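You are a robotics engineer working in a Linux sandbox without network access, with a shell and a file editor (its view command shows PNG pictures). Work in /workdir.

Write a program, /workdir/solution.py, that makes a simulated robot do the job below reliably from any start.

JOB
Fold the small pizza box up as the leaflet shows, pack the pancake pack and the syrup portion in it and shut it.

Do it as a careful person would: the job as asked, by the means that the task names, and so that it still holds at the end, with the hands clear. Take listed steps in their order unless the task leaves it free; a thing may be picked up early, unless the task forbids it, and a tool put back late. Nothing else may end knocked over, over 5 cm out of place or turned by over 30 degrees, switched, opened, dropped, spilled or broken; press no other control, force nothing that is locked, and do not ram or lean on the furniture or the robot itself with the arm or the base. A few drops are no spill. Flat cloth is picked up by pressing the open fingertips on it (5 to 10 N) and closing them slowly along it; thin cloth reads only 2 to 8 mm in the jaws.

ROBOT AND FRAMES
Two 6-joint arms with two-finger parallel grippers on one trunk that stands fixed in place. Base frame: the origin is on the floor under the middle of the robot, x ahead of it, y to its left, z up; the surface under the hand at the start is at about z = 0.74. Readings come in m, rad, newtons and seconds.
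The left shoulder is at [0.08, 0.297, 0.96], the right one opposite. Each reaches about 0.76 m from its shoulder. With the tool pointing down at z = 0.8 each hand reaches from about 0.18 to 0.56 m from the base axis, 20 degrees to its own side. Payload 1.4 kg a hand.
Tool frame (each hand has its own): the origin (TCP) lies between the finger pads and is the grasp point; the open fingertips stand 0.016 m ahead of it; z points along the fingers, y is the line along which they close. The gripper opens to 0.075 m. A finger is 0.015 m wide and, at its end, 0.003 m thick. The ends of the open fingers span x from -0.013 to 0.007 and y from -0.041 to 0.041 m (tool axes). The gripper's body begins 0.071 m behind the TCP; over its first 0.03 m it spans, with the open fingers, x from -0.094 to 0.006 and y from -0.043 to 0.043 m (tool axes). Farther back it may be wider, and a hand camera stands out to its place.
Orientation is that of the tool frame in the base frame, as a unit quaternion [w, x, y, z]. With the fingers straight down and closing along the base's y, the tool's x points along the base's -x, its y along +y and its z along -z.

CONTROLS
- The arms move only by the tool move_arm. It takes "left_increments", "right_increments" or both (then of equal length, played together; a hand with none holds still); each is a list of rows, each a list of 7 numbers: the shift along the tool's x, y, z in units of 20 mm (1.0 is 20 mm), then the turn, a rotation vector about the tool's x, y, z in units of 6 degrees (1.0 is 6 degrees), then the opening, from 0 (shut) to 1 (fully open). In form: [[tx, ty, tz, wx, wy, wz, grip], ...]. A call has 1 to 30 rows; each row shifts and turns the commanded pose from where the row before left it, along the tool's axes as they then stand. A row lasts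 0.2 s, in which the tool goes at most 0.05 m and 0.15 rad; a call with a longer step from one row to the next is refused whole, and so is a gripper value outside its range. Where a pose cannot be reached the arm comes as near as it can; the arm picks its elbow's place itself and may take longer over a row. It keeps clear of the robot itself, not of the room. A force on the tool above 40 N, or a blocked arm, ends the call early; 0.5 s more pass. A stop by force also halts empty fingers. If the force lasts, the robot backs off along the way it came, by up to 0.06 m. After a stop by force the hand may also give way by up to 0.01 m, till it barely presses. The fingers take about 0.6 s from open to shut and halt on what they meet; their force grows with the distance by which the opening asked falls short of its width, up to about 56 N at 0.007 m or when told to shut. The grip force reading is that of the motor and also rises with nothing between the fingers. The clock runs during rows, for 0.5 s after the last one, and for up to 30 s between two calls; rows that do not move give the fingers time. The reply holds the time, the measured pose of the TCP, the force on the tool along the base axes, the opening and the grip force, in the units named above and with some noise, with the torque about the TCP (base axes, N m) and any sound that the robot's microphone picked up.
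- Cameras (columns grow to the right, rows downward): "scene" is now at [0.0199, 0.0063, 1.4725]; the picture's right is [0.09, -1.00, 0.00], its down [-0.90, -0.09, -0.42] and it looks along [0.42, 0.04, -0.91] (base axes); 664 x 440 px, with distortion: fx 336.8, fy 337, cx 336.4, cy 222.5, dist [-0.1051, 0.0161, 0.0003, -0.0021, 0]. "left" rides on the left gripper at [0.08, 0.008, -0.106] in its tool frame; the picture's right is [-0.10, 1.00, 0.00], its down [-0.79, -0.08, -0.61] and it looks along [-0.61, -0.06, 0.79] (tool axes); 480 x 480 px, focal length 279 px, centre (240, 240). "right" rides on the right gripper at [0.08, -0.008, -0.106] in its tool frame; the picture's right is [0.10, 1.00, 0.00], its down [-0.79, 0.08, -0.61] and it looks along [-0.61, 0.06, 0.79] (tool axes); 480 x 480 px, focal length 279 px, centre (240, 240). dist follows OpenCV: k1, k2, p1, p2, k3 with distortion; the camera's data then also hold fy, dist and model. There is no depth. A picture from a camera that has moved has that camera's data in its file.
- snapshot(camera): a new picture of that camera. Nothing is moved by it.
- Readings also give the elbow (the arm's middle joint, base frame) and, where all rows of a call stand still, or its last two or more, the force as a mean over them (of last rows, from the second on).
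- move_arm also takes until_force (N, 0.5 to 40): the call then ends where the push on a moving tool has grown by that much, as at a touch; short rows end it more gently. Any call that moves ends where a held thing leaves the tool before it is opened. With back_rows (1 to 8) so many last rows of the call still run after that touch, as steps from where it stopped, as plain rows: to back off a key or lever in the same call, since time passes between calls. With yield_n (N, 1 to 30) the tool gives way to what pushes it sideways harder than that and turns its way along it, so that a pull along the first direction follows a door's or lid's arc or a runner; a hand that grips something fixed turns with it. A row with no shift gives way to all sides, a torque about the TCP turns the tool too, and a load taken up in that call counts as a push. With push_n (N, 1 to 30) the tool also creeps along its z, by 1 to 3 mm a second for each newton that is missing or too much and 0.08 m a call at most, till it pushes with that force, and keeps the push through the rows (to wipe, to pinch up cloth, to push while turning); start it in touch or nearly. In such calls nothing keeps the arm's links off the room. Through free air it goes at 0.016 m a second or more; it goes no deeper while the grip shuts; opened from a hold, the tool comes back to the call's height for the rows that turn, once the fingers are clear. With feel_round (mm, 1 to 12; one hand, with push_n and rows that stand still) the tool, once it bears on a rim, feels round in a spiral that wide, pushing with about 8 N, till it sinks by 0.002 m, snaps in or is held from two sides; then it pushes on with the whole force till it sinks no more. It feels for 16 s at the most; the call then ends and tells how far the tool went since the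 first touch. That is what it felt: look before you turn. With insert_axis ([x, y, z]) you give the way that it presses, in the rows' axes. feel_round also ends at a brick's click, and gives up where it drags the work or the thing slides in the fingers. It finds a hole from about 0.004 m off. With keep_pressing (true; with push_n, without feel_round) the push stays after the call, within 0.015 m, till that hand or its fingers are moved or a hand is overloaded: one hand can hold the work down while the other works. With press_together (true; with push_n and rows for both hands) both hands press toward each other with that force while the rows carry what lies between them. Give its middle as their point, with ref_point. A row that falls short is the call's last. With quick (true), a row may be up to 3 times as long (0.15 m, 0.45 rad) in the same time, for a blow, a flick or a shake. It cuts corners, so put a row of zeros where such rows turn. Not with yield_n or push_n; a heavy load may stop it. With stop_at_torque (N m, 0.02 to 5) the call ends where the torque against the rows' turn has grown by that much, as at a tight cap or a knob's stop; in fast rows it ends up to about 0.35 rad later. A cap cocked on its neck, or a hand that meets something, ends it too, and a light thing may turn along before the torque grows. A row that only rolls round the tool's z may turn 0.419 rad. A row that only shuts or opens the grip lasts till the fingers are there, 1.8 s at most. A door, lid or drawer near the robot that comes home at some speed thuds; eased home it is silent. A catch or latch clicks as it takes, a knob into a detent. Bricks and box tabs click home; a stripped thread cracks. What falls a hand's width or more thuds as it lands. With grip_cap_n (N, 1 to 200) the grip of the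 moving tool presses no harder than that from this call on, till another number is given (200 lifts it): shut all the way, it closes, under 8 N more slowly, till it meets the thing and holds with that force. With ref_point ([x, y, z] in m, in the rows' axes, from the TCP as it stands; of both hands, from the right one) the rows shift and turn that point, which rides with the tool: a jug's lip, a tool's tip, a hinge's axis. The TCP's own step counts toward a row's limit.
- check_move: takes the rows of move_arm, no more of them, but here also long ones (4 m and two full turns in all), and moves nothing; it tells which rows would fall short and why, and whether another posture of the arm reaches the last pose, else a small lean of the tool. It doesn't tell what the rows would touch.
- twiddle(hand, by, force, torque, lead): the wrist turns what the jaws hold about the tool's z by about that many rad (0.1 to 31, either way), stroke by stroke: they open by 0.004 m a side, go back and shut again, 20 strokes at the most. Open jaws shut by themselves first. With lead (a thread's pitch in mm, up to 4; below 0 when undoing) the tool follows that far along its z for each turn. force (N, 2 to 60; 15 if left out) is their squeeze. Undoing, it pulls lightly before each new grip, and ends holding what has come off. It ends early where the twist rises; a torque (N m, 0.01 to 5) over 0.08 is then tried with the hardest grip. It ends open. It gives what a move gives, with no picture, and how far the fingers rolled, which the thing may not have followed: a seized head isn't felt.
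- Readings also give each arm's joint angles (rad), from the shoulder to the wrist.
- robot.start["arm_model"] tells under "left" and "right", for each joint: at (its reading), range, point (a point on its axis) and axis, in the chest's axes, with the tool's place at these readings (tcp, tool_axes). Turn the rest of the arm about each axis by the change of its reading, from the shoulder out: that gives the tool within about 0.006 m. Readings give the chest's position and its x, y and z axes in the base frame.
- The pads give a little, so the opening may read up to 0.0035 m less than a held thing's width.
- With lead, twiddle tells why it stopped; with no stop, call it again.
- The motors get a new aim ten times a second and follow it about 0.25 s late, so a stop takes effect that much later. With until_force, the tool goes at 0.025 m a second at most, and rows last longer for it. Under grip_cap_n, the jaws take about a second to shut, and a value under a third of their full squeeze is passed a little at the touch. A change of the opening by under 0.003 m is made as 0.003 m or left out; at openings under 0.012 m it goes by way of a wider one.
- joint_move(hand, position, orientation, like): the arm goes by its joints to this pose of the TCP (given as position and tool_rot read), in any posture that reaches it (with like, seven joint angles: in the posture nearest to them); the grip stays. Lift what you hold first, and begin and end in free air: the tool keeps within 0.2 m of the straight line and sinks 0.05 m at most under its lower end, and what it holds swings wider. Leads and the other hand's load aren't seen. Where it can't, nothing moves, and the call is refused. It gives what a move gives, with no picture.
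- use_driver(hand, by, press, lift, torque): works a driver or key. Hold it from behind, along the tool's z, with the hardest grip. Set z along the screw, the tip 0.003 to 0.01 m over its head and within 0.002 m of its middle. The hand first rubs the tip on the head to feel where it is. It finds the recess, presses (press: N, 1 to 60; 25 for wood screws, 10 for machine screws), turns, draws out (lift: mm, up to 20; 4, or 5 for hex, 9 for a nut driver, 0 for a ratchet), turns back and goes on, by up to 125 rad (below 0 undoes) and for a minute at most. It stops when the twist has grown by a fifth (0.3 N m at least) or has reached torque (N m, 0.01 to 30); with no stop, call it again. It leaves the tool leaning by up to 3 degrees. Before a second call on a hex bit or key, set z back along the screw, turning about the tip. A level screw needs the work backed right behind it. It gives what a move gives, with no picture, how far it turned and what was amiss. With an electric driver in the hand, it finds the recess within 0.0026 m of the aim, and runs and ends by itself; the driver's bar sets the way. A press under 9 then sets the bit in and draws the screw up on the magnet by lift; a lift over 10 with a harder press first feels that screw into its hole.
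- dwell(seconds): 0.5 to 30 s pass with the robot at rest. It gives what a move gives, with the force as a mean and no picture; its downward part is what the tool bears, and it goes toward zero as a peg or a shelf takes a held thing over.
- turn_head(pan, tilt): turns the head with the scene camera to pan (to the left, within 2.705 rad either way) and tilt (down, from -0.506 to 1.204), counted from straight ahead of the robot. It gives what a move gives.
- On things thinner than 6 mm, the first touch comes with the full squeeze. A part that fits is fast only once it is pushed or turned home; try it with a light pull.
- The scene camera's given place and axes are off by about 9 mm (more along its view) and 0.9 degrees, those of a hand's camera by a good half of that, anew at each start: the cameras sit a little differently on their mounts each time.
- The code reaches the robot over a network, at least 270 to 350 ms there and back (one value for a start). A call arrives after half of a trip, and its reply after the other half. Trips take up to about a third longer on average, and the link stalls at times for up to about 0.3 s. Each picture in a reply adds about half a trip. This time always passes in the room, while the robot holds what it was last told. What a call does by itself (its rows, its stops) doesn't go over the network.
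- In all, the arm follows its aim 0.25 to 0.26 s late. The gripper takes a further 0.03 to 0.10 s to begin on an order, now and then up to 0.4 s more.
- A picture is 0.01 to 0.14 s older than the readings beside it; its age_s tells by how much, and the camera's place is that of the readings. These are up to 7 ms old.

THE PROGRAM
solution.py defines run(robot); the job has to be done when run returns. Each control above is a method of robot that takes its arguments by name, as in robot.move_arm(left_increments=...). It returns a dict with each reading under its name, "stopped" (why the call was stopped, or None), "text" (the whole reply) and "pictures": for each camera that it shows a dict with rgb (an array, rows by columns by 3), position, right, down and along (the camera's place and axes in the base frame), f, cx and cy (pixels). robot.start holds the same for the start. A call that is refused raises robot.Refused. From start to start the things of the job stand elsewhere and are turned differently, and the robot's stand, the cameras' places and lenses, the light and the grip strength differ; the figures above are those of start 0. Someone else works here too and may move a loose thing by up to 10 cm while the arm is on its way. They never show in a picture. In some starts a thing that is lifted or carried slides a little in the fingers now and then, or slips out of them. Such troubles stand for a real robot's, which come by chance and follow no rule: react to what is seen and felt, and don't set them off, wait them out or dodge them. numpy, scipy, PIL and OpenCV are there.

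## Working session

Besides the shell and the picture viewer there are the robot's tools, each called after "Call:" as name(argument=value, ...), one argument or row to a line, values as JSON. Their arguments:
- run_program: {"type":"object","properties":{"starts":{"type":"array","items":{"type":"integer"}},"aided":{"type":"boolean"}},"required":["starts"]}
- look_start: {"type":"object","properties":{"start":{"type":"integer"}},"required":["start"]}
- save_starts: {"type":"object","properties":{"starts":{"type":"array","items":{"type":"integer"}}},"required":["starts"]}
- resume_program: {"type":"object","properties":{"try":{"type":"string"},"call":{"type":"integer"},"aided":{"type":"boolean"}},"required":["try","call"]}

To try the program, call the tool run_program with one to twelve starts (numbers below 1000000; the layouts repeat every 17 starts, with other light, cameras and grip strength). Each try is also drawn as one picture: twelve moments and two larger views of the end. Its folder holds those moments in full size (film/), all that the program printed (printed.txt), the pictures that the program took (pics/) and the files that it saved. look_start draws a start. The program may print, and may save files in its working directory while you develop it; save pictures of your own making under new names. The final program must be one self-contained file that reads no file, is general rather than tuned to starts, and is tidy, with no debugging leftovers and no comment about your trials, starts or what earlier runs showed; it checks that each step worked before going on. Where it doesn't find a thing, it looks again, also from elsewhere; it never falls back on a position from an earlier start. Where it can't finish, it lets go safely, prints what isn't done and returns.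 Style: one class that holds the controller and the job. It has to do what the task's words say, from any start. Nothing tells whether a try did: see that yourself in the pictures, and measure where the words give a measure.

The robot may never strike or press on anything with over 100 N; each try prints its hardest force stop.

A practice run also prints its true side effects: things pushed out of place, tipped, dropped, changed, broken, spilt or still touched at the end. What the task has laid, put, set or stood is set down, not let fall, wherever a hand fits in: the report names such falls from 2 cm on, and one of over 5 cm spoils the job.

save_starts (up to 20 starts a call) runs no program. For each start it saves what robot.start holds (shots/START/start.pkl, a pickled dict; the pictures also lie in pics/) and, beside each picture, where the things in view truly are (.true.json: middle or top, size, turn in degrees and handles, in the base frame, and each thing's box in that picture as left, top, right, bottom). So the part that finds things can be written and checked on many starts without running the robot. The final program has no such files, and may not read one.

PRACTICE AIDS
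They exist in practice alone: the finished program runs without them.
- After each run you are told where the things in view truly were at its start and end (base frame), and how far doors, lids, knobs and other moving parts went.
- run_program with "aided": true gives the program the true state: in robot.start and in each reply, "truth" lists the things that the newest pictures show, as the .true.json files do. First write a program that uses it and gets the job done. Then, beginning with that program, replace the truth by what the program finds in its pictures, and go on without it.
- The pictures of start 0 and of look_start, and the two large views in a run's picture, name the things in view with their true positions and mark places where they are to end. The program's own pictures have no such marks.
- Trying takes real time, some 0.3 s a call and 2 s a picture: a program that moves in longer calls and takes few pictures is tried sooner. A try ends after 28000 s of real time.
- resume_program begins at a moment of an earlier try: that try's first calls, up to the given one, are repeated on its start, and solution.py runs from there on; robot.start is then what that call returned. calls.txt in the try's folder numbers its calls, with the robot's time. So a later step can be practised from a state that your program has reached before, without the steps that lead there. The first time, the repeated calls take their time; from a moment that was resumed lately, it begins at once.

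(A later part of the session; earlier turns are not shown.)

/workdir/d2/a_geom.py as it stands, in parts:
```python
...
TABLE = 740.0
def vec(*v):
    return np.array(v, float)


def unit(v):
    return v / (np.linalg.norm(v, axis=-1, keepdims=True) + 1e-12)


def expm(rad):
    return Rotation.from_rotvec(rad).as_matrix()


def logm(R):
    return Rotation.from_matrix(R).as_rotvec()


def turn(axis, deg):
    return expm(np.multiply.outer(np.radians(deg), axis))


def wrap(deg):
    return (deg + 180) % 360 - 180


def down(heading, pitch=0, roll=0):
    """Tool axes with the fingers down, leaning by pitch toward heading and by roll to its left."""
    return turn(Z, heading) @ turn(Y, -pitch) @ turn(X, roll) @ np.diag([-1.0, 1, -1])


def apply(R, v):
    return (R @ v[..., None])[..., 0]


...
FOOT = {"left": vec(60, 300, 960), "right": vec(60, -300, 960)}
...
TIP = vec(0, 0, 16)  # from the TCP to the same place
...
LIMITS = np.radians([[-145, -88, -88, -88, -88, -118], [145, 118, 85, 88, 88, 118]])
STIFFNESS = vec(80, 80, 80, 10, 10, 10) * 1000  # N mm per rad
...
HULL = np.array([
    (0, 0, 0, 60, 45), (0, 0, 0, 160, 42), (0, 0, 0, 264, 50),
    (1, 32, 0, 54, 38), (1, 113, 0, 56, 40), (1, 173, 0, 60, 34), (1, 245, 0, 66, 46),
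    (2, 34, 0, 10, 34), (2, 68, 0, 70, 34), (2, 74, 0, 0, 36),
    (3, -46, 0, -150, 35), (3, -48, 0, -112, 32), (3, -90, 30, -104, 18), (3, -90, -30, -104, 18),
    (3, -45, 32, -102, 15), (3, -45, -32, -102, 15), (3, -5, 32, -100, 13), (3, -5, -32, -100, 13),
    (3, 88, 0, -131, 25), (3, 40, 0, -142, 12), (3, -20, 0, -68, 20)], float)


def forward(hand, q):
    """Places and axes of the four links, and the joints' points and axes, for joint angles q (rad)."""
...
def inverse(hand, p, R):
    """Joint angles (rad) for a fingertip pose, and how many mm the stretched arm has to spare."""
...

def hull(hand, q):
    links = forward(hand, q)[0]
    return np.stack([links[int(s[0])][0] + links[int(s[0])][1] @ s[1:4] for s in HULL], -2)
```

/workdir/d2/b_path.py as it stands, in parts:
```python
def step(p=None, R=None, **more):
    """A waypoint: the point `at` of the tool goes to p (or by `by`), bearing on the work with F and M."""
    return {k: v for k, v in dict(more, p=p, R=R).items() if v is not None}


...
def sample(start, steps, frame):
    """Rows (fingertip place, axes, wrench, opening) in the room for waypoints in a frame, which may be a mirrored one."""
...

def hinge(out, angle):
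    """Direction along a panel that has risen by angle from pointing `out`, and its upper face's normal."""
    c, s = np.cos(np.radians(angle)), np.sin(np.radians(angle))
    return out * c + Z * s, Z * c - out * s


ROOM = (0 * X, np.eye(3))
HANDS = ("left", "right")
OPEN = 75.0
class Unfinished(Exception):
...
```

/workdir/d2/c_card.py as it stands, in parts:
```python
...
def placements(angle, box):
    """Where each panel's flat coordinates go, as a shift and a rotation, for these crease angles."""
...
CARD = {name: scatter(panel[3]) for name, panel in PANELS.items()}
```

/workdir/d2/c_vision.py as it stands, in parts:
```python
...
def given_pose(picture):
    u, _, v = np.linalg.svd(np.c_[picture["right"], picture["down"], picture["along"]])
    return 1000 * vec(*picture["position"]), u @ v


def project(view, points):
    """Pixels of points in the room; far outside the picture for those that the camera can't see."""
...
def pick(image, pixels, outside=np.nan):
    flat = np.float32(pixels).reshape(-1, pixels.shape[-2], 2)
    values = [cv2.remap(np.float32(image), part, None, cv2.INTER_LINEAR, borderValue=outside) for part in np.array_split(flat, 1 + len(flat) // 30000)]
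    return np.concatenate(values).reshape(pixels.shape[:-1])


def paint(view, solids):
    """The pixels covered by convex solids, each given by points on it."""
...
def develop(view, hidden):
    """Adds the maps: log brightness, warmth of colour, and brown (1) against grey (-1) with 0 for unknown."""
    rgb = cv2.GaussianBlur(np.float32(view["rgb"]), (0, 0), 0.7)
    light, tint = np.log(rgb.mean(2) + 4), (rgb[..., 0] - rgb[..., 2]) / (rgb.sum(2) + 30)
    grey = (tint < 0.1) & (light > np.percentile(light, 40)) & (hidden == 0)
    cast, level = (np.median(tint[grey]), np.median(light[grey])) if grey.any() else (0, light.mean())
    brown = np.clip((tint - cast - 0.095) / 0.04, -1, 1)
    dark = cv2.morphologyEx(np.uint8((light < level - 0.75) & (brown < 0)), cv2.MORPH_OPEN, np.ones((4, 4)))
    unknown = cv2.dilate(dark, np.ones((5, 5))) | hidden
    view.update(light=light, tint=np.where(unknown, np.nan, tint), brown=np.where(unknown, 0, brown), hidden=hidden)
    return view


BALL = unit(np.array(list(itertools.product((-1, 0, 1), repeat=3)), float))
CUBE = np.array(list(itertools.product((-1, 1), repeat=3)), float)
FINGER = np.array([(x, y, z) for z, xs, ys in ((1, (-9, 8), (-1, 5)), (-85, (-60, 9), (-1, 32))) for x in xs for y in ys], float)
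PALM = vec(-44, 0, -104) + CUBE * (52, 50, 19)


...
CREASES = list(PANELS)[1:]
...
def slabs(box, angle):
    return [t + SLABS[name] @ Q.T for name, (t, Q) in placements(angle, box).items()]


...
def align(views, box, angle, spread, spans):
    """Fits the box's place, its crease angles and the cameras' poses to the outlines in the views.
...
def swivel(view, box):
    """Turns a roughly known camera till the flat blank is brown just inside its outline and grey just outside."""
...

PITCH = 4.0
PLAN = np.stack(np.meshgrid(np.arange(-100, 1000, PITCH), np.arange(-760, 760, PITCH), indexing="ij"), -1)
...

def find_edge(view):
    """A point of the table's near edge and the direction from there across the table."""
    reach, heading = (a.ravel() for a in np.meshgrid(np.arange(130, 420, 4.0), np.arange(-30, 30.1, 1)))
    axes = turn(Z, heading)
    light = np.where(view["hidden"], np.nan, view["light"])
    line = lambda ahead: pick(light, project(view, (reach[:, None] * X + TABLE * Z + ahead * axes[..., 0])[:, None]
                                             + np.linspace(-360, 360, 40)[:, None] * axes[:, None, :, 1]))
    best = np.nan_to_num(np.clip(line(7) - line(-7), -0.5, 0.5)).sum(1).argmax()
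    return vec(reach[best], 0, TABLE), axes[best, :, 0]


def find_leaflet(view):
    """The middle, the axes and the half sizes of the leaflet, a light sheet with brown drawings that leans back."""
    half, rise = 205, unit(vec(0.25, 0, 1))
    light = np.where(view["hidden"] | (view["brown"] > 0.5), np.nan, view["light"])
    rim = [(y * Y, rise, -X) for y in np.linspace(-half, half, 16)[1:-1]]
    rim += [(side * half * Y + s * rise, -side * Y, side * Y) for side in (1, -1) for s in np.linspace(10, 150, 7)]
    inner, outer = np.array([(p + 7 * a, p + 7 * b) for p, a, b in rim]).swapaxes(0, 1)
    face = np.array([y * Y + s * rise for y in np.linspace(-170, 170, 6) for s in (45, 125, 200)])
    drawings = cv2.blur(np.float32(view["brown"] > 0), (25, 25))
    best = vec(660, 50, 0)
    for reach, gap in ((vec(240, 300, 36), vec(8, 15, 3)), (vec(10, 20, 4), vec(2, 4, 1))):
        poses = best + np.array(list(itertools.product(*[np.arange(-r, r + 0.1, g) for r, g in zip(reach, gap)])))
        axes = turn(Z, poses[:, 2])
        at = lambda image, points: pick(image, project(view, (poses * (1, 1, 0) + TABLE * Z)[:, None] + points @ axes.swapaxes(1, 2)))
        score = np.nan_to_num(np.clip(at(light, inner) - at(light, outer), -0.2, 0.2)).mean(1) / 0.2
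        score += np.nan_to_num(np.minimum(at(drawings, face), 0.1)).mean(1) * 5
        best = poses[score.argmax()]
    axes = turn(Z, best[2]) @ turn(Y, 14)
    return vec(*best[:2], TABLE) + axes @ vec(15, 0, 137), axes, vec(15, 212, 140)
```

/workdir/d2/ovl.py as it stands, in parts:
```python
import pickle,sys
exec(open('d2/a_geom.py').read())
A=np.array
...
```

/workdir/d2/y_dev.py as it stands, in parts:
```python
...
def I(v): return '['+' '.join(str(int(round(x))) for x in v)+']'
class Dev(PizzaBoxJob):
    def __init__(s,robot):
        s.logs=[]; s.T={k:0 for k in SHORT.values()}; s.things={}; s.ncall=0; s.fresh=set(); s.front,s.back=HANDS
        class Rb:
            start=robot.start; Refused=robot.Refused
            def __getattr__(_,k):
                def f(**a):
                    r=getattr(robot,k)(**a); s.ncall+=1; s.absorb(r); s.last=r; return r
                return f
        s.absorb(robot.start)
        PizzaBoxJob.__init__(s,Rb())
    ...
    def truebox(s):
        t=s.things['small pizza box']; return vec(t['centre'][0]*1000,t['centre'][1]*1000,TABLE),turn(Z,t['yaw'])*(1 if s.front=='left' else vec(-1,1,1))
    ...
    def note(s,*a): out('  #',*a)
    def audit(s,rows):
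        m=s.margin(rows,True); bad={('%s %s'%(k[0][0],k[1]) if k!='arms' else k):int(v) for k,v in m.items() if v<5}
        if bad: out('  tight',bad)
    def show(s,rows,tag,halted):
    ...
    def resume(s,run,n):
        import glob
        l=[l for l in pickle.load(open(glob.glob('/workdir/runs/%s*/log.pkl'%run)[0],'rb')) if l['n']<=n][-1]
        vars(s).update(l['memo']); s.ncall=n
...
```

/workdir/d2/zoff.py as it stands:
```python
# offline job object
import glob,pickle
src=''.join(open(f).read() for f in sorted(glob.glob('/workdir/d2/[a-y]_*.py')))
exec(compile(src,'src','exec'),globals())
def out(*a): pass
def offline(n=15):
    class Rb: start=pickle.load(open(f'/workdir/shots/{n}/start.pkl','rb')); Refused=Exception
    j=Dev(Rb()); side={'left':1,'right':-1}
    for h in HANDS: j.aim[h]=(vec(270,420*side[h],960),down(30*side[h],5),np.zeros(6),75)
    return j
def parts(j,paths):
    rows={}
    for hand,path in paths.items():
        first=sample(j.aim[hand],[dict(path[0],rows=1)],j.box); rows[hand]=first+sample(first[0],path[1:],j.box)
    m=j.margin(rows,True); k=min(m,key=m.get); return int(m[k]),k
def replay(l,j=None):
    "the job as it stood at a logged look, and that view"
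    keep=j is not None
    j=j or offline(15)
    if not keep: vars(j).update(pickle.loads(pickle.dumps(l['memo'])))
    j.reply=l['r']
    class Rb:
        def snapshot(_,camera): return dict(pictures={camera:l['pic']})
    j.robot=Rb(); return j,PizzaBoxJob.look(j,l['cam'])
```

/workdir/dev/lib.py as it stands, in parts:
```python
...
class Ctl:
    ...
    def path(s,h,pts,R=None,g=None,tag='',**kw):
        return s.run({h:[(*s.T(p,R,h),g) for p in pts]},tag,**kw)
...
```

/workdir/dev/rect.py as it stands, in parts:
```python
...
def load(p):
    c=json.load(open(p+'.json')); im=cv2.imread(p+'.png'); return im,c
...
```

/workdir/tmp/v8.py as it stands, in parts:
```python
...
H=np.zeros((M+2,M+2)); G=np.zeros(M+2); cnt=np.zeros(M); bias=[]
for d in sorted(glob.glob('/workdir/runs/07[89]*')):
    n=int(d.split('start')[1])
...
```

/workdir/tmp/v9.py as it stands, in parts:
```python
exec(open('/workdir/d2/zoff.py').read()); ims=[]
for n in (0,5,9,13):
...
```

View /workdir/tmp/a.png

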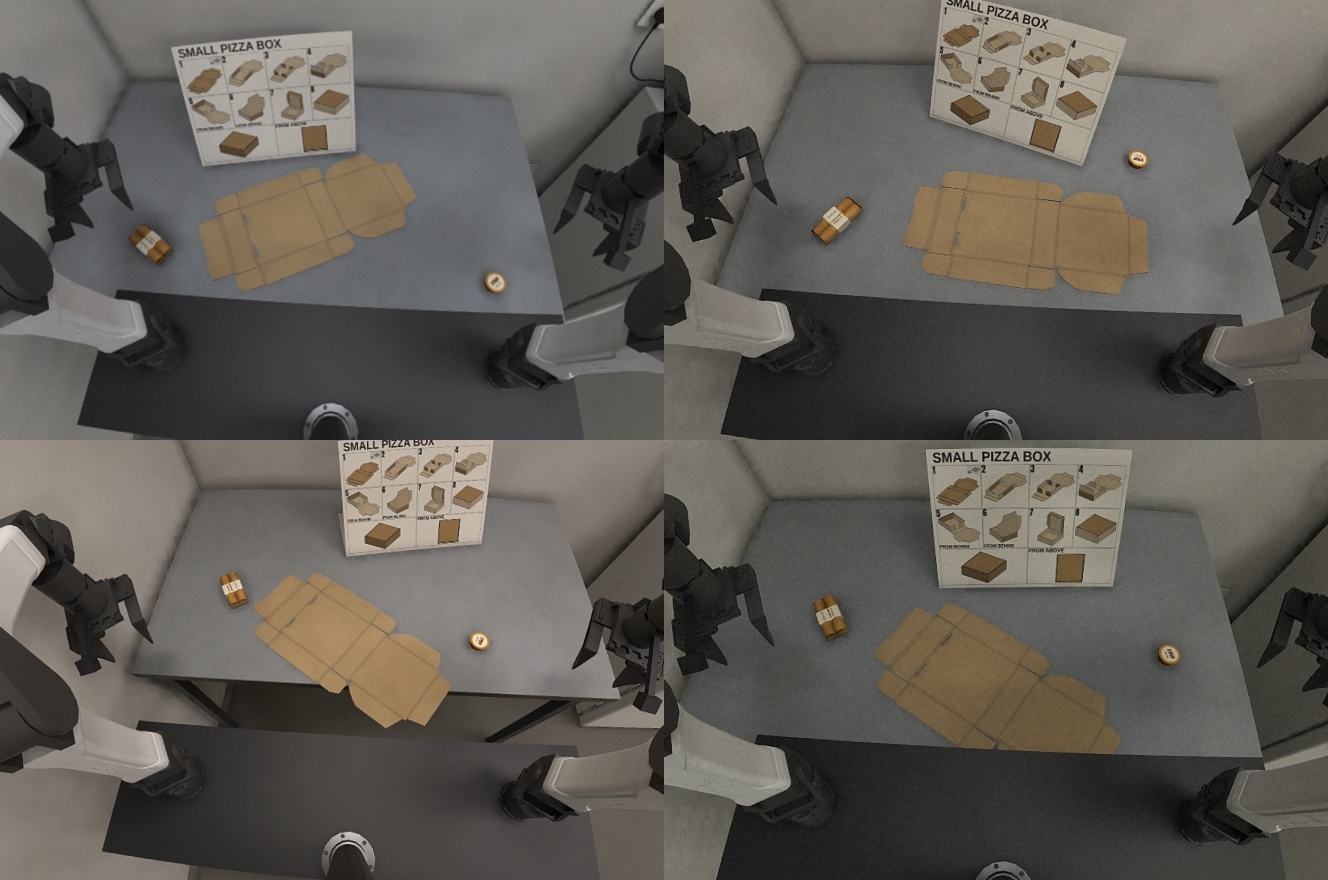

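```bash
cd /workdir/d2; python3 - <<'E'
s=open('a_geom.py').read()
i=s.index('def hull(')
s=s[:i]+'''def hull(hand, p, R, width):
    """The centres of the spheres round the arm and its fingers."""
    links = forward(hand, inverse(hand, p, R)[0])[0][:3] + [(p, R)]
    balls = [links[int(s[0])][0] + links[int(s[0])][1] @ s[1:4] for s in HULL]
    balls += [p + R @ (s[:3] * (1, side, 1)) + R[..., 1] * side * np.asarray(width)[..., None] / 2 for side in (1, -1) for s in FINGERS]
    return np.stack(balls, -2)


# An arm's flaws are the shifts of its foot, its joints' readings (rad) and its fingertips. Besides, it leans and sags.
USUAL_FLAWS = {hand: np.r_[2, -2 * side, -0.8, np.radians([0, -0.5, 0.55, 0, 0, 0]), 0, 0, 0] for hand, side in (("left", 1), ("right", -1))}
LEAN, SAG = turn(Y, -0.88), np.radians([0, 0.25, 0.05, 0.53, 0.64, 1.72]) / 1000


def sag(hand, q):
    (*_, (p, R)), points, axes = forward(hand, q)
    return SAG * (np.cross((p + R @ vec(-30, 0, -110))[..., None, :] - points, -9.81 * Z) * axes).sum(-1)


def true_pose(hand, flaws, p, R):
    """Where the fingertips truly are when they are read at this pose."""
    q = inverse(hand, p, R)[0]
    p, R = forward(hand, q + flaws[3:9] + sag(hand, q))[0][3]
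    return FOOT[hand] + flaws[:3] + (p + R @ flaws[9:] - FOOT[hand]) @ LEAN.T, LEAN @ R


def motor_angles(hand, flaws, p, R):
    """The joint readings at which the fingertips truly have this pose, and the reach to spare."""
    R = LEAN.T @ R
    q, spare = inverse(hand, FOOT[hand] + (p - FOOT[hand] - flaws[:3]) @ LEAN - R @ flaws[9:], R)
    return q - flaws[3:9] - sag(hand, q), spare
'''
s=s.replace('''(3, -20, 0, -68, 20)], float)
''','''(3, -20, 0, -68, 20)], float)
FINGERS = np.array([(0, 1, -6, 7), (-6, 4, -28, 11), (-14, 8, -52, 16), (-42, 16, -84, 12)], float)  # from the jaw's face
RADII = np.r_[HULL[:, 4], FINGERS[:, 3], FINGERS[:, 3]]
''')
open('a_geom.py','w').write(s)

s=open('c_vision.py').read()
s=s.replace('''    view.update(light=light, tint=np.where(unknown, np.nan, tint), brown=np.where(unknown, 0, brown), hidden=hidden)''',
'''    view.update(light=light, tint=np.where(unknown, np.nan, tint - cast), brown=np.where(unknown, 0, brown), hidden=hidden)''')
s=s.replace('''FINGER = np.array([(x, y, z) for z, xs, ys in ((1, (-9, 8), (-1, 5)), (-85, (-60, 9), (-1, 32))) for x in xs for y in ys], float)
PALM = vec(-44, 0, -104) + CUBE * (52, 50, 19)
''','''FINGER = np.array([(x, y, z) for z, xs, ys in ((1, (-9, 7), (-1.5, 5)), (-85, (-60, 9), (-1.5, 32))) for x in xs for y in ys], float)
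PALM = vec(-42, 0, -104) + CUBE * (50, 50, 17)
FINGERTIP = vec(5.3, 1.6, -0.5)  # the corner that a hand's camera sees uppermost, from the jaw's face
''')
i=s.index('PITCH = 4.0'); k=s.index('def find_edge')
s=s[:i]+'''def fingertip(light, guess):
    """The pixel of a dark finger's tip."""
    u, v = np.int32(guess) - 32
    patch = cv2.resize(np.exp(light[v:v + 64, u:u + 64]), None, fx=4, fy=4, interpolation=cv2.INTER_CUBIC)
    _, labels, stats, _ = cv2.connectedComponentsWithStats(np.uint8(patch < (np.percentile(patch, 2) + np.median(patch)) / 2))
    rows, columns = np.nonzero(labels == 1 + stats[1:, cv2.CC_STAT_AREA].argmax())
    top = rows < rows.min() + 12
    return vec(u, v) + (vec(columns[top].mean(), rows[top].mean()) + 0.5) / 4 - 0.5


PITCH = 4.0
PLAN = np.mgrid[0:900:PITCH, -720:720:PITCH, TABLE:TABLE + 1][..., 0].transpose(1, 2, 0)


def match(view, image, solids, pose, reach, turns):
    """The score and the pose at which convex solids on the table cover a map best, within reach of a pose."""
    plan, best = pick(image, project(view, PLAN), 0), (-9, pose)
    allowed = np.linalg.norm(PLAN - pose[0], axis=-1) < reach
    for axes in turn(Z, turns) @ pose[1]:
        rays = [pose[0] + solid @ axes.T - view["p"] for solid in solids]
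        shadows = [(view["p"] - pose[0] + ray * (TABLE - view["p"][2]) / np.minimum(ray[:, 2:], -60))[:, 1::-1] / PITCH for ray in rays]
        half = min(200, int(max(np.abs(part).max() for part in shadows)) + 6)
        shape = np.zeros((2 * half + 1,) * 2, np.uint8)
        for part in shadows:
            cv2.fillConvexPoly(shape, cv2.convexHull(np.int32(8 * (part + half) + 0.5)), 1, shift=3)
        rim = cv2.dilate(shape, np.ones((7, 7))) - shape
        score = np.where(allowed, cv2.filter2D(plan, -1, np.float32(shape / shape.sum() - rim / rim.sum()) / 2, borderType=cv2.BORDER_CONSTANT), -9)
        if score.max() > best[0]:
            best = score.max(), (PLAN.reshape(-1, 3)[score.argmax()], axes)
    return best


'''+s[k:]
i=s.index('def find_leaflet')
s=s[:i]+'''def find_leaflet(view):
    """The middle, the axes and the half sizes of the leaflet, a light sheet with brown drawings that leans back."""
    half, length, lean = 210, 297, turn(Y, 27)
    light = np.where(view["hidden"] | (view["brown"] > 0.5), np.nan, view["light"])
    rim = [(y * Y, lean @ Z, -X) for y in np.linspace(-half, half, 16)[1:-1]]
    rim += [(side * half * Y + s * lean @ Z, -side * Y, side * Y) for side in (1, -1) for s in np.linspace(10, 200, 8)]
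    inner, outer = np.array([(p + 7 * a, p + 7 * b) for p, a, b in rim]).swapaxes(0, 1)
    face = np.array([y * Y + s * lean @ Z for y in np.linspace(-170, 170, 6) for s in (45, 125, 200)])
    drawings = cv2.blur(np.float32(view["brown"] > 0), (25, 25))
    best = vec(660, 50, 0)
    for reach, gap in ((vec(240, 300, 36), vec(8, 15, 3)), (vec(10, 20, 4), vec(2, 4, 1))):
        poses = best + np.array(list(itertools.product(*[np.arange(-r, r + 0.1, g) for r, g in zip(reach, gap)])))
        axes = turn(Z, poses[:, 2])
        at = lambda image, points: pick(image, project(view, (poses * (1, 1, 0) + TABLE * Z)[:, None] + points @ axes.swapaxes(1, 2)))
        score = np.nan_to_num(np.clip(at(light, inner) - at(light, outer), -0.2, 0.2)).mean(1) / 0.2
        score += np.nan_to_num(np.minimum(at(drawings, face), 0.1)).mean(1) * 5
        best = poses[score.argmax()]
    axes = turn(Z, best[2]) @ lean
    return vec(*best[:2], TABLE) + axes @ vec(15, 0, length / 2), axes, vec(15, half, length / 2)


# The things to pack: their sizes, and points on their skins.
SIZES = {"pancake pack": vec(115, 52, 22), "syrup portion": vec(48, 48, 18)}
SKINS = {"pancake pack": (CUBE + Z) * (56, 25, 10),
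         "syrup portion": np.concatenate([turn(Z, np.arange(0, 360, 30)) @ point for point in (vec(24, 0, 18), vec(20, 0, 0))])}
'''
open('c_vision.py','w').write(s)
E
cat > d_ctl.py <<'E'

class PizzaBoxJob:
    def __init__(self, robot):
        self.robot, self.reply = robot, robot.start
        self.flaws = dict(USUAL_FLAWS)
        self.skew = {name: np.zeros(6) for name in ("scene", *HANDS)}  # true less given pose of each camera
        self.front, self.back = HANDS  # the hands at the front wall's end and at the lid's
        self.leaflet = self.edge = None
        self.box, self.angle, self.things = ROOM, dict.fromkeys(CREASES, 0.0), {}
        self.command, self.aim, self.mount, self.unsure = {}, {}, {}, set()
        for hand in HANDS:
            self.adopt(hand)
            (p, R), (c, C) = self.read(hand), given_pose(robot.start["pictures"][hand])
            self.mount[hand] = (c - p) @ R, R.T @ C

    # ---- Moving the arms

    def read(self, hand):
        w, *xyz = self.reply[hand + "_tool_rot"]
        R = Rotation.from_quat([*xyz, w]).as_matrix()
        return 1000 * vec(*self.reply[hand + "_position"]) + R @ TIP, R

    def width(self, hand):
        return 1000 * self.reply[hand + "_grip_width"]

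    def pose(self, hand):
        return true_pose(hand, self.flaws[hand], *self.read(hand))

    def adopt(self, hand):
        width = self.aim[hand][3] if hand in self.aim else min(OPEN, self.width(hand))
        self.command[hand] = self.read(hand)
        self.aim[hand] = (*self.pose(hand), np.zeros(6), width)

    def room(self, poses):
        """How many mm the arms keep from their limits, each other and what stands around, along the poses' last axis."""
        room, balls, n = {}, [], len(HULL)
        for hand, (p, R, width) in poses.items():
            q, spare = motor_angles(hand, self.flaws[hand], p, R)
            b = hull(hand, p, R, width)
            balls.append(b[..., :n, :])
            room[hand, "reach"] = 3 * spare
            room[hand, "joints"] = 150 * np.minimum(q - LIMITS[0], LIMITS[1] - q).min(-1)
            room[hand, "table"] = (b[..., 2] - TABLE - RADII)[..., :n - 1].min(-1)
            room[hand, "plate"] = (np.hypot(np.maximum(b[..., 0] - 152, 0), np.maximum(b[..., 2] - 848, 0)) - RADII)[..., 3:].min(-1) - 14
            if self.leaflet:
                room[hand, "leaflet"] = (self.off_leaflet(b) - RADII).min(-1)
            for name in self.things:
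                room[hand, name] = (self.off_thing(name, b) - RADII).min(-1)
        if len(balls) > 1:
            gaps = np.linalg.norm(balls[0][..., None, :] - balls[1][..., None, :, :], axis=-1)
            room["arms"] = (gaps - RADII[:n] - RADII[:n, None]).min((-1, -2)) - 5
        return {key: value.min(-1) for key, value in room.items()}

    def off_leaflet(self, points):
        origin, axes, size = self.leaflet
        return np.linalg.norm(np.maximum(np.abs((points - origin) @ axes) - size, 0), axis=-1)

    def off_thing(self, name, points):
        (origin, axes), half = self.things[name], SIZES[name] / 2
        return np.linalg.norm(np.maximum(np.abs((points - origin) @ axes - half * Z) - half, 0), axis=-1)

    def margins(self, rows):
        """The room along rows for one or both hands, the other hand staying where it is."""
        n = max(map(len, rows.values()))
        room = self.room({hand: columns(rows.get(hand, [self.aim[hand]]), n, (0, 1, 3)) for hand in HANDS})
        return {key: value for key, value in room.items() if key == "arms" or key[0] in rows}

    def margin(self, rows):
        return min(self.margins(rows).values())

    def rows(self, hand, path, frame=None):
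        """The rows of a path from its own first waypoint on."""
        return sample(self.aim[hand], [dict(path[0], rows=1)] + path[1:], frame or self.box)

    def choose(self, hand, make, *options, enough=20):
        """The first of the options for which the parts that `make` gives leave enough room, else the one that leaves most."""
        best = None
        for option in itertools.product(*options):
            room = self.margin({hand: self.rows(hand, sum(make(*option), []))})
            if best is None or room > best[0]:
                best = room, option
            if room >= enough:
                break
        self.note("choose", best)
        return best[1]

    def move(self, frame=None, cap=200, tag="", **paths):
        """Follows waypoints in the box's frame; tells whether the hands got to their end."""
        return self.play({h: sample(self.aim[h], path, frame or self.box) for h, path in paths.items()}, cap, tag)

    def play(self, rows, cap=200, tag=""):
        """The soft joints are wound up beyond each pose by as much as gives the forces asked for."""
        self.audit(rows)
        n, goals = max(map(len, rows.values())), {}
        for hand, mine in rows.items():
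            p, R, wrench, width = columns(mine, n)
            q = motor_angles(hand, self.flaws[hand], p, R)[0]
            (*_, (tip, _)), points, axes = forward(hand, q)
            torque = apply(np.cross(axes, tip[:, None] - points), wrench[:, :3]) + apply(axes, wrench[:, 3:])
            goals[hand] = list(zip(*forward(hand, np.clip(q + torque / STIFFNESS, *LIMITS))[0][3], width))
            self.aim[hand] = mine[-1]
        table = {hand: [] for hand in rows}
        for i in range(n):
            legs = {}
            for hand in rows:
                (p0, R0), (p1, R1, _) = self.command[hand], goals[hand][i]
                legs[hand] = p1 - R1 @ TIP - p0 + R0 @ TIP, logm(R0.T @ R1)
            k = 1 + int(max(max(np.linalg.norm(d) / 48, np.linalg.norm(w) / 0.145) for d, w in legs.values()))
            for hand, (d, w) in legs.items():
                for j in range(k):
                    shift = (self.command[hand][1] @ expm(w * j / k)).T @ d / k
                    table[hand].append([*map(float, np.r_[shift / 20, np.degrees(w) / k / 6, goals[hand][i][2] / OPEN])])
                self.command[hand] = goals[hand][i][:2]
        for i in range(0, len(table[hand]), 30):
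            self.reply = self.robot.move_arm(grip_cap_n=cap, **{h + "_increments": t[i:i + 30] for h, t in table.items()})
            halted = self.reply["stopped"] or any("out of reach" in key for key in self.reply)
            if halted:
                break
        self.show(rows, tag, halted)
        if halted:
            for hand in rows:
                self.adopt(hand)
                self.unsure.add(hand)
        return not halted

    def reseat(self, hand):
        """After a stop the command's whereabouts are lost; a move by the joints in free air sets it anew."""
        p, R = self.read(hand)
        p = p + 10 * Z
        *xyz, w = Rotation.from_matrix(R).as_quat()
        self.reply = self.robot.joint_move(hand=hand, position=((p - R @ TIP) / 1000).tolist(), orientation=[w, *xyz],
                                           like=self.reply[hand + "_joint angles"])
        self.adopt(hand)
        self.command[hand] = p, R
        self.unsure.discard(hand)

    def clearance(self, hand, rows):
        """For each row, how far the hand and the forearm stay from the card and the table."""
        card = np.concatenate([t + CARD[name] @ Q.T for name, (t, Q) in placements(self.angle, self.box).items()])
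        balls = hull(hand, *columns(rows, len(rows), (0, 1, 3)))[:, 4:]
        return (np.minimum(cKDTree(card).query(balls)[0], balls[..., 2] - TABLE) - RADII[4:]).min(1)

    def route(self, hand, start, end):
        """Rows through free air: away from the start, across by the joints, and in to the end."""
        rest = (*forward(hand, np.radians([0, 10, -10, 65, 0, 0]))[0][3], np.zeros(6), end[3])

        def across(a, b):
            q0, q1 = inverse(hand, *a[:2])[0], inverse(hand, *b[:2])[0]
            n = 2 + int(max(np.abs(q1 - q0).max() / 0.11, np.linalg.norm(b[0] - a[0]) / 38))
            return [(p, R, np.zeros(6), end[3]) for p, R in zip(*forward(hand, np.linspace(q0, q1, n)[1:])[0][3])]

        def exits(row):
            ways = [sample(row, [step(by=up * Z - back * row[1][:, 2], speed=25)], ROOM)
                    for up, back in ((0, 0), (30, 0), (0, 40), (70, 0), (40, 50), (120, 0), (0, 100), (80, 80), (180, 0))]
            floor, room = min(self.clearance(hand, [row])[0], 25) - 6, min(self.margin({hand: [row]}), 10) - 6
            return [way for way in ways if self.clearance(hand, way).min() >= floor and self.margin({hand: way}) >= room] or ways[:1]

        options = [(leave, via, enter) for leave in exits(start) for enter in exits(end) for via in ([], [rest])]
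        best = None
        for leave, via, enter in sorted(options, key=lambda o: len(o[0]) + 14 * len(o[1]) + len(o[2])):
            stops = [leave[-1], *via, enter[-1]]
            middle = sum((across(a, b) for a, b in zip(stops, stops[1:])), [])
            room = min(self.clearance(hand, middle).min() - 15, self.margin({hand: middle}))
            if best is None or room > best[0]:
                best = room, leave + middle + enter[-2::-1] + [end]
            if room >= 8:
                break
        self.note("route", round(best[0]), len(best[1])) if best[0] < 8 else 0
        return best[1]

    def travel(self, hand, goal, frame=None, cap=200):
        for _ in range(3):
            if hand in self.unsure:
                self.move(ROOM, cap, **{hand: [step(by=Z * max(10, TABLE + 80 - self.aim[hand][0][2]))]})
                self.reseat(hand)
            if self.play({hand: self.route(hand, self.aim[hand], self.rows(hand, [goal], frame)[0])}, cap, "travel"):
                return
        raise Unfinished("the way is blocked")

    def park(self, *hands):
        for hand in hands:
            side = np.sign(FOOT[hand][1])
            goal = step(vec(270, 420 * side, 960), down(30 * side, 5), width=OPEN)
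            if np.linalg.norm(self.aim[hand][0] - goal["p"]) > 25:
                self.travel(hand, goal, ROOM)
E
python3 - <<'E'
s=open('/workdir/d2/b_path.py').read()
s=s.replace('''def hinge(''','''def columns(rows, n, which=range(4)):
    """Rows as arrays, the last one repeated till there are n."""
    return [np.array([row[i] for row in rows + rows[-1:] * (n - len(rows))]) for i in which]


def hinge(''')
open('/workdir/d2/b_path.py','w').write(s)
s=open('/workdir/d2/y_dev.py').read()
s=s.replace("m=s.margin(rows,True)","m=s.margins(rows)").replace("s.things","s.tr")
open('/workdir/d2/y_dev.py','w').write(s)
s=open('/workdir/d2/zoff.py').read()
s=s.replace("vars(j).update(pickle.loads(pickle.dumps(l['memo'])))","""
        m=pickle.loads(pickle.dumps(l['memo']))
        if 'tr' not in m: m['tr']=m.pop('things'); m['angle'].pop('floor')
        vars(j).update(m)""")
i=s.index('def parts'); k=s.index('def replay')
s=s[:i]+s[k:]
open('/workdir/d2/zoff.py','w').write(s)
E
cat > e_see.py <<'E'

    # ---- Seeing

    def camera(self, name, given, flaws, skew):
        """The true pose of a camera from the given one."""
        p, R = given
        if name in HANDS:
            c, C = self.mount[name]
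            p, R = true_pose(name, flaws[name], p - R @ C.T @ c, R @ C.T)
            p, R = p + R @ c, R @ C
        return p + R @ skew[name][:3], R @ expm(skew[name][3:])

    def look(self, name):
        picture = self.robot.snapshot(camera=name)["pictures"][name]
        view = dict(picture, name=name, given=given_pose(picture))
        view["p"], view["R"] = self.camera(name, view["given"], self.flaws, self.skew)
        solids = []
        for hand in HANDS:
            (p, R), width = self.pose(hand), self.width(hand)
            solids += [p + (FINGER + width / 2 * Y) * (1, side, 1) @ R.T for side in (1, -1)] + [p + PALM @ R.T]
            if hand != name:
                solids += [c + (r + 3) * BALL for c, r in zip(hull(hand, p, R, width), HULL[:, 4])]
        return develop(view, paint(view, solids))

    def survey(self):
        """Finds the flat blank with the arms out of the way. If its lid lies to the left, the job is done in mirror image."""
        flat, middle = slabs(ROOM, self.angle), (vec(420, 0, TABLE), np.eye(3))
        for pan, tilt in ((0.05, 1.12), (0.05, 0.95), (0.4, 1.1), (-0.3, 1.1)):
            self.reply = self.robot.turn_head(pan=pan, tilt=tilt)
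            view = self.look("scene")
            pose = match(view, view["brown"], flat, middle, 600, np.arange(0, 360, 4))[1]
            (origin, axes), _, share, _ = align([dict(view)], pose, self.angle, dict(box=(30, 8), scene=(7, 0.7)), (6, 4, 3, 2, 2))
            if share > 0.6:
                mirrored = axes[0, 0] > 0
                self.box = origin, axes * vec(-1 if mirrored else 1, 1, 1)
                self.front, self.back = HANDS[::-1] if mirrored else HANDS
                self.edge, self.leaflet = find_edge(view), find_leaflet(view)
                return view
        raise Unfinished("the blank is not to be seen")

    def vantage(self, hand, target, swing, pitch, roll, distance):
        """The waypoint in the room from which a hand's camera has the target above its fingers."""
        ray = target - FOOT[hand]
        R = down(np.degrees(np.arctan2(ray[1], ray[0])) + swing, pitch, roll)
        return step(target - R @ (self.mount[hand][0] + distance * unit(vec(-0.35, 0, 1))), R, width=OPEN)

    def visit(self, hand, targets, way):
        """Brings a hand's camera to one of the targets from a given side, if there is room for that."""
        for distance, target in itertools.product((230, 280, 330), targets):
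            goal = self.vantage(hand, target, *way, distance)
            rows = self.rows(hand, [goal], ROOM)
            if self.margin({hand: rows}) > 25 and self.clearance(hand, rows)[0] > 50:
                self.travel(hand, goal, ROOM)
                return True
        return False

    def tour(self, hand):
        """Pictures of the blank from many sides."""
        targets = sorted((self.box[0] + self.box[1] @ vec(x, y, 0) for x in (0, 60, -60) for y in (-70, 20, 110, 200)),
                         key=lambda p: np.linalg.norm(p - FOOT[hand] * (0, 0.5, 1) - 400 * X))
        ways = ((0, 10, 0), (60, 10, 0), (35, 28, -25), (0, 10, -35), (-60, 10, 0), (-35, 28, 25), (0, 10, 35), (0, -15, 0), (0, 35, 0))
        views = [self.look(hand) for way in ways if self.visit(hand, targets, way)]
        self.park(hand)
        return views

    def calibrate(self, views):
        """Finds the arms' flaws and the cameras' skew that explain where the views show the blank and the fingertips."""
        doubt = np.r_[6, 6, 9, [0.011] * 3, [3.3, 3.3, 6, 0.006, 0.006, 0.005] * 2,
                      np.tile(np.r_[8, 3, 1.3, np.radians([0.5, 0.15, 0.3, 1.9, 1.7, 2.8]), 1, 1.1, 1.1], 2), 30, 30, 0.1]
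        tips = {hand: (FINGERTIP + self.width(hand) / 2 * Y) * np.array([(1, 1, 1), (1, -1, 1)]) for hand in HANDS}
        mine = {name: [view for view in views if view["name"] == name] for name in ("scene", *HANDS)}

        def unpack(x):
            x = x * doubt
            flaws = {hand: USUAL_FLAWS[hand] + d for hand, d in zip(HANDS, x[18:42].reshape(2, 12))}
            return flaws, dict(zip(mine, x[:18].reshape(3, 6))), vec(*x[42:44], 0), expm(x[44] * Z)

        def predicted(name, given, flaws, skew, shift, spin):
            p, R = self.camera(name, given, flaws, skew)
            return self.box[0] + (p - self.box[0] - shift) @ spin, spin.T @ R

        def tip_pixels(hand, skew):
            c, C = self.mount[hand]
            return project(dict(mine[hand][0], p=c + C @ skew[:3], R=C @ expm(skew[3:])), tips[hand])

        def sighted(view, first):
            if first and view["name"] in HANDS:
                swivel(view, self.box)
                align([view], self.box, self.angle, {view["name"]: (25, 8)}, (20, 14, 10))
            *_, share, information = align([view], self.box, self.angle, {view["name"]: (25, 8)}, (7, 5, 3, 2, 2))
            spread = np.linalg.inv(information[-7:, -7:] + np.diag(vec(*[100] * 3, 1, 1, 1, 0.4) ** -2))[:6, :6] / 3
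            weight = np.linalg.cholesky(np.linalg.inv(spread + np.diag(vec(*[0.4] * 3, *[0.0012] * 3) ** 2))).T
            return *view["given"], view["p"], view["R"], weight * (share > 0.6)

        def misfits(x):
            model = unpack(x)
            errors = [(tip_pixels(hand, model[1][hand]) - seen[hand]).ravel() / 0.5 for hand in HANDS]
            for name, (c, C, p, R, weight) in sightings.items():
                c, C = predicted(name, (c, C), *model)
                error = apply(weight, np.c_[c - p, logm(C @ R.swapaxes(1, 2))])
                errors.append((error / (1 + (error ** 2).sum(1, keepdims=True) / 25) ** 0.25).ravel())
            return np.concatenate(errors + [x])

        x = np.zeros(len(doubt))
        light = {hand: np.percentile([view["light"] for view in mine[hand]], 80, axis=0) for hand in HANDS}
        seen = {hand: [fingertip(light[hand], guess) for guess in tip_pixels(hand, np.zeros(6))] for hand in HANDS}
        for first in (True, False):
            for view in views:
                view["p"], view["R"] = predicted(view["name"], view["given"], *unpack(x))
            sightings = {name: columns([sighted(view, first) for view in mine[name]], 0, range(5)) for name in mine}
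            fit = least_squares(misfits, x, max_nfev=12)
            x = fit.x
        self.debug = fit.fun
        self.flaws, self.skew, shift, spin = unpack(x)
        self.box = self.box[0] + shift, spin @ self.box[1]
        for hand in HANDS:
            self.aim[hand] = (*true_pose(hand, self.flaws[hand], *self.command[hand]), *self.aim[hand][2:])

    def spot(self, name, view, reach):
        """The score and the pose of a thing to pack in a view, beside the box and the leaflet."""
        origin, axes, size = self.leaflet
        others = [origin + CUBE * (size + 8) @ axes.T] + slabs(self.box, self.angle)
        others += [p + SKINS[other] @ R.T for other, (p, R) in self.things.items() if other != name]
        warm = np.where(cv2.dilate(paint(view, others), np.ones((5, 5))), 0, np.nan_to_num(np.clip((view["tint"] - 0.05) / 0.025, -1, 1)))
        pose = self.things.get(name, (vec(420, 0, TABLE), np.eye(3)))
        oblong = SIZES[name][0] > SIZES[name][1]
        for reach, turns in ((reach, np.arange(0, 180, 9)), (25, np.arange(-12, 13, 3))):
            score, pose = match(view, np.float32(warm), [SKINS[name]], pose, reach, turns if oblong else [0])
        return score, pose
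E
cd ..; cat > tmp/v3.py <<'E'
exec(open('/workdir/d2/zoff.py').read()); import sys
np.set_printoptions(precision=1); ims=[]; OUT={}
for d in sorted(glob.glob('/workdir/runs/07[89]*')):
    n=int(d.split('start')[1]); L=[l for l in pickle.load(open(d+'/log.pkl','rb')) if 'cam' in l]
    j,_=replay(L[-3] if n!=1 else L[-1]); t=time.time(); T=j.truebox(); s=''
    if n!=1:
        views=[replay(l)[1] for l in L[:-3]]; j.calibrate(views); e=j.debug
        s='%.1fs box %s %.1f chi2 %.1f tips %.1f'%(time.time()-t,I(j.box[0][:2]-T[0][:2]),np.degrees(logm(j.box[1]@T[1].T))[2],(e**2).sum()/(len(e)-45),abs(e[:8]).max())
    _,v=replay(L[-3] if n!=1 else L[0],j); j.edge,j.leaflet=find_edge(v),find_leaflet(v)
    for name in SIZES:
        sc,pose=j.spot(name,v,700); j.things[name]=pose; t=j.tr[name]
        s+=' | %.2f %s'%(sc,I(pose[0][:2]-1000*vec(*t['centre'][:2])))+(' %.0f'%(wrap(2*(np.degrees(logm(pose[1]))[2]-t['yaw']))/2) if 'pan' in name else '')
    print(n,s,I(j.edge[0][:1]),I(j.leaflet[0]))
    OUT[n]=dict(box=j.box,edge=j.edge,leaflet=j.leaflet,things=j.things,flaws=j.flaws,front=j.front,back=j.back)
    im=v['rgb'][...,::-1].copy(); lf=j.leaflet
    cv2.polylines(im,[np.int32(project(v,lf[0]+np.array([(-1,-1,-1),(-1,0,-1),(-1,1,-1),(-1,1,1),(-1,-1,1),(-1,-1,-1)])*lf[2]@lf[1].T))],False,(255,0,0),1)
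    cs,_=cv2.findContours(paint(v,slabs(j.box,j.angle)+[p+SKINS[k]@R.T for k,(p,R) in j.things.items()]),0,1); cv2.drawContours(im,cs,-1,(0,255,0),1)
    ims.append(cv2.resize(im[:310,100:560],(300,202),interpolation=cv2.INTER_AREA))
pickle.dump(OUT,open('tmp/layouts.pkl','wb'))
cv2.imwrite('tmp/a.png',np.vstack([np.hstack(ims[i:i+5]) for i in range(0,15,5)]))
E
python3 tmp/v3.py
```

```text
11 12.5s box [-2 4] 0.9 chi2 0.9 tips 0.8 | 0.82 [-7 2] -0 | 0.87 [1 6] [206] [687 -66 866]
15 11.8s box [7 -2] -0.1 chi2 1.2 tips 0.5 | 0.73 [9 -2] -1 | 0.82 [5 -1] [218] [763 52 866]
2 10.4s box [3 -2] -0.2 chi2 0.7 tips 0.6 | 0.73 [3 -2] 0 | 0.78 [3 0] [262] [796 140 866]
0 14.1s box [-2 -3] -0.6 chi2 0.7 tips 0.8 | 0.75 [3 -5] 0 | 0.78 [-4 -1] [190] [662 187 866]
1  | 0.75 [-5 -11] 1 | 0.77 [-2 -11] [182] [617 35 866]
10 11.2s box [-7 0] 0.4 chi2 0.8 tips 0.5 | 0.74 [-5 -1] -1 | 0.76 [-5 2] [250] [704 95 866]
13 8.7s box [-4 2] 0.1 chi2 1.0 tips 0.8 | 0.78 [-9 -2] -2 | 0.82 [0 4] [190] [663 -21 866]
16 9.6s box [-4 0] 0.0 chi2 0.8 tips 0.6 | 0.84 [-5 -1] 1 | 0.88 [-5 1] [302] [815 -6 866]
3 10.5s box [0 -4] 0.1 chi2 0.7 tips 0.4 | 0.71 [1 -8] -3 | 0.79 [3 -2] [310] [829 168 866]
4 13.6s box [-3 3] -0.1 chi2 0.7 tips 0.6 | 0.84 [-4 2] -1 | 0.90 [-2 5] [206] [674 53 866]
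5 12.5s box [2 3] 0.1 chi2 1.0 tips 0.5 | 0.73 [-2 1] -1 | 0.84 [3 2] [194] [689 -9 866]
6 9.4s box [-10 4] 0.4 chi2 0.7 tips 1.0 | 0.67 [-12 1] -2 | 0.72 [-7 6] [298] [799 220 866]
7 10.2s box [-5 4] -0.2 chi2 0.6 tips 0.3 | 0.82 [-5 0] -1 | 0.89 [-3 5] [206] [730 -53 866]
8 9.6s box [-3 -2] -0.3 chi2 0.7 tips 0.8 | 0.73 [-2 -5] 0 | 0.83 [-3 -2] [254] [755 -149 866]
9 9.7s box [3 -7] -0.4 chi2 0.9 tips 0.5 | 0.74 [3 -11] 1 | 0.79 [0 -4] [310] [843 -156 866]
```

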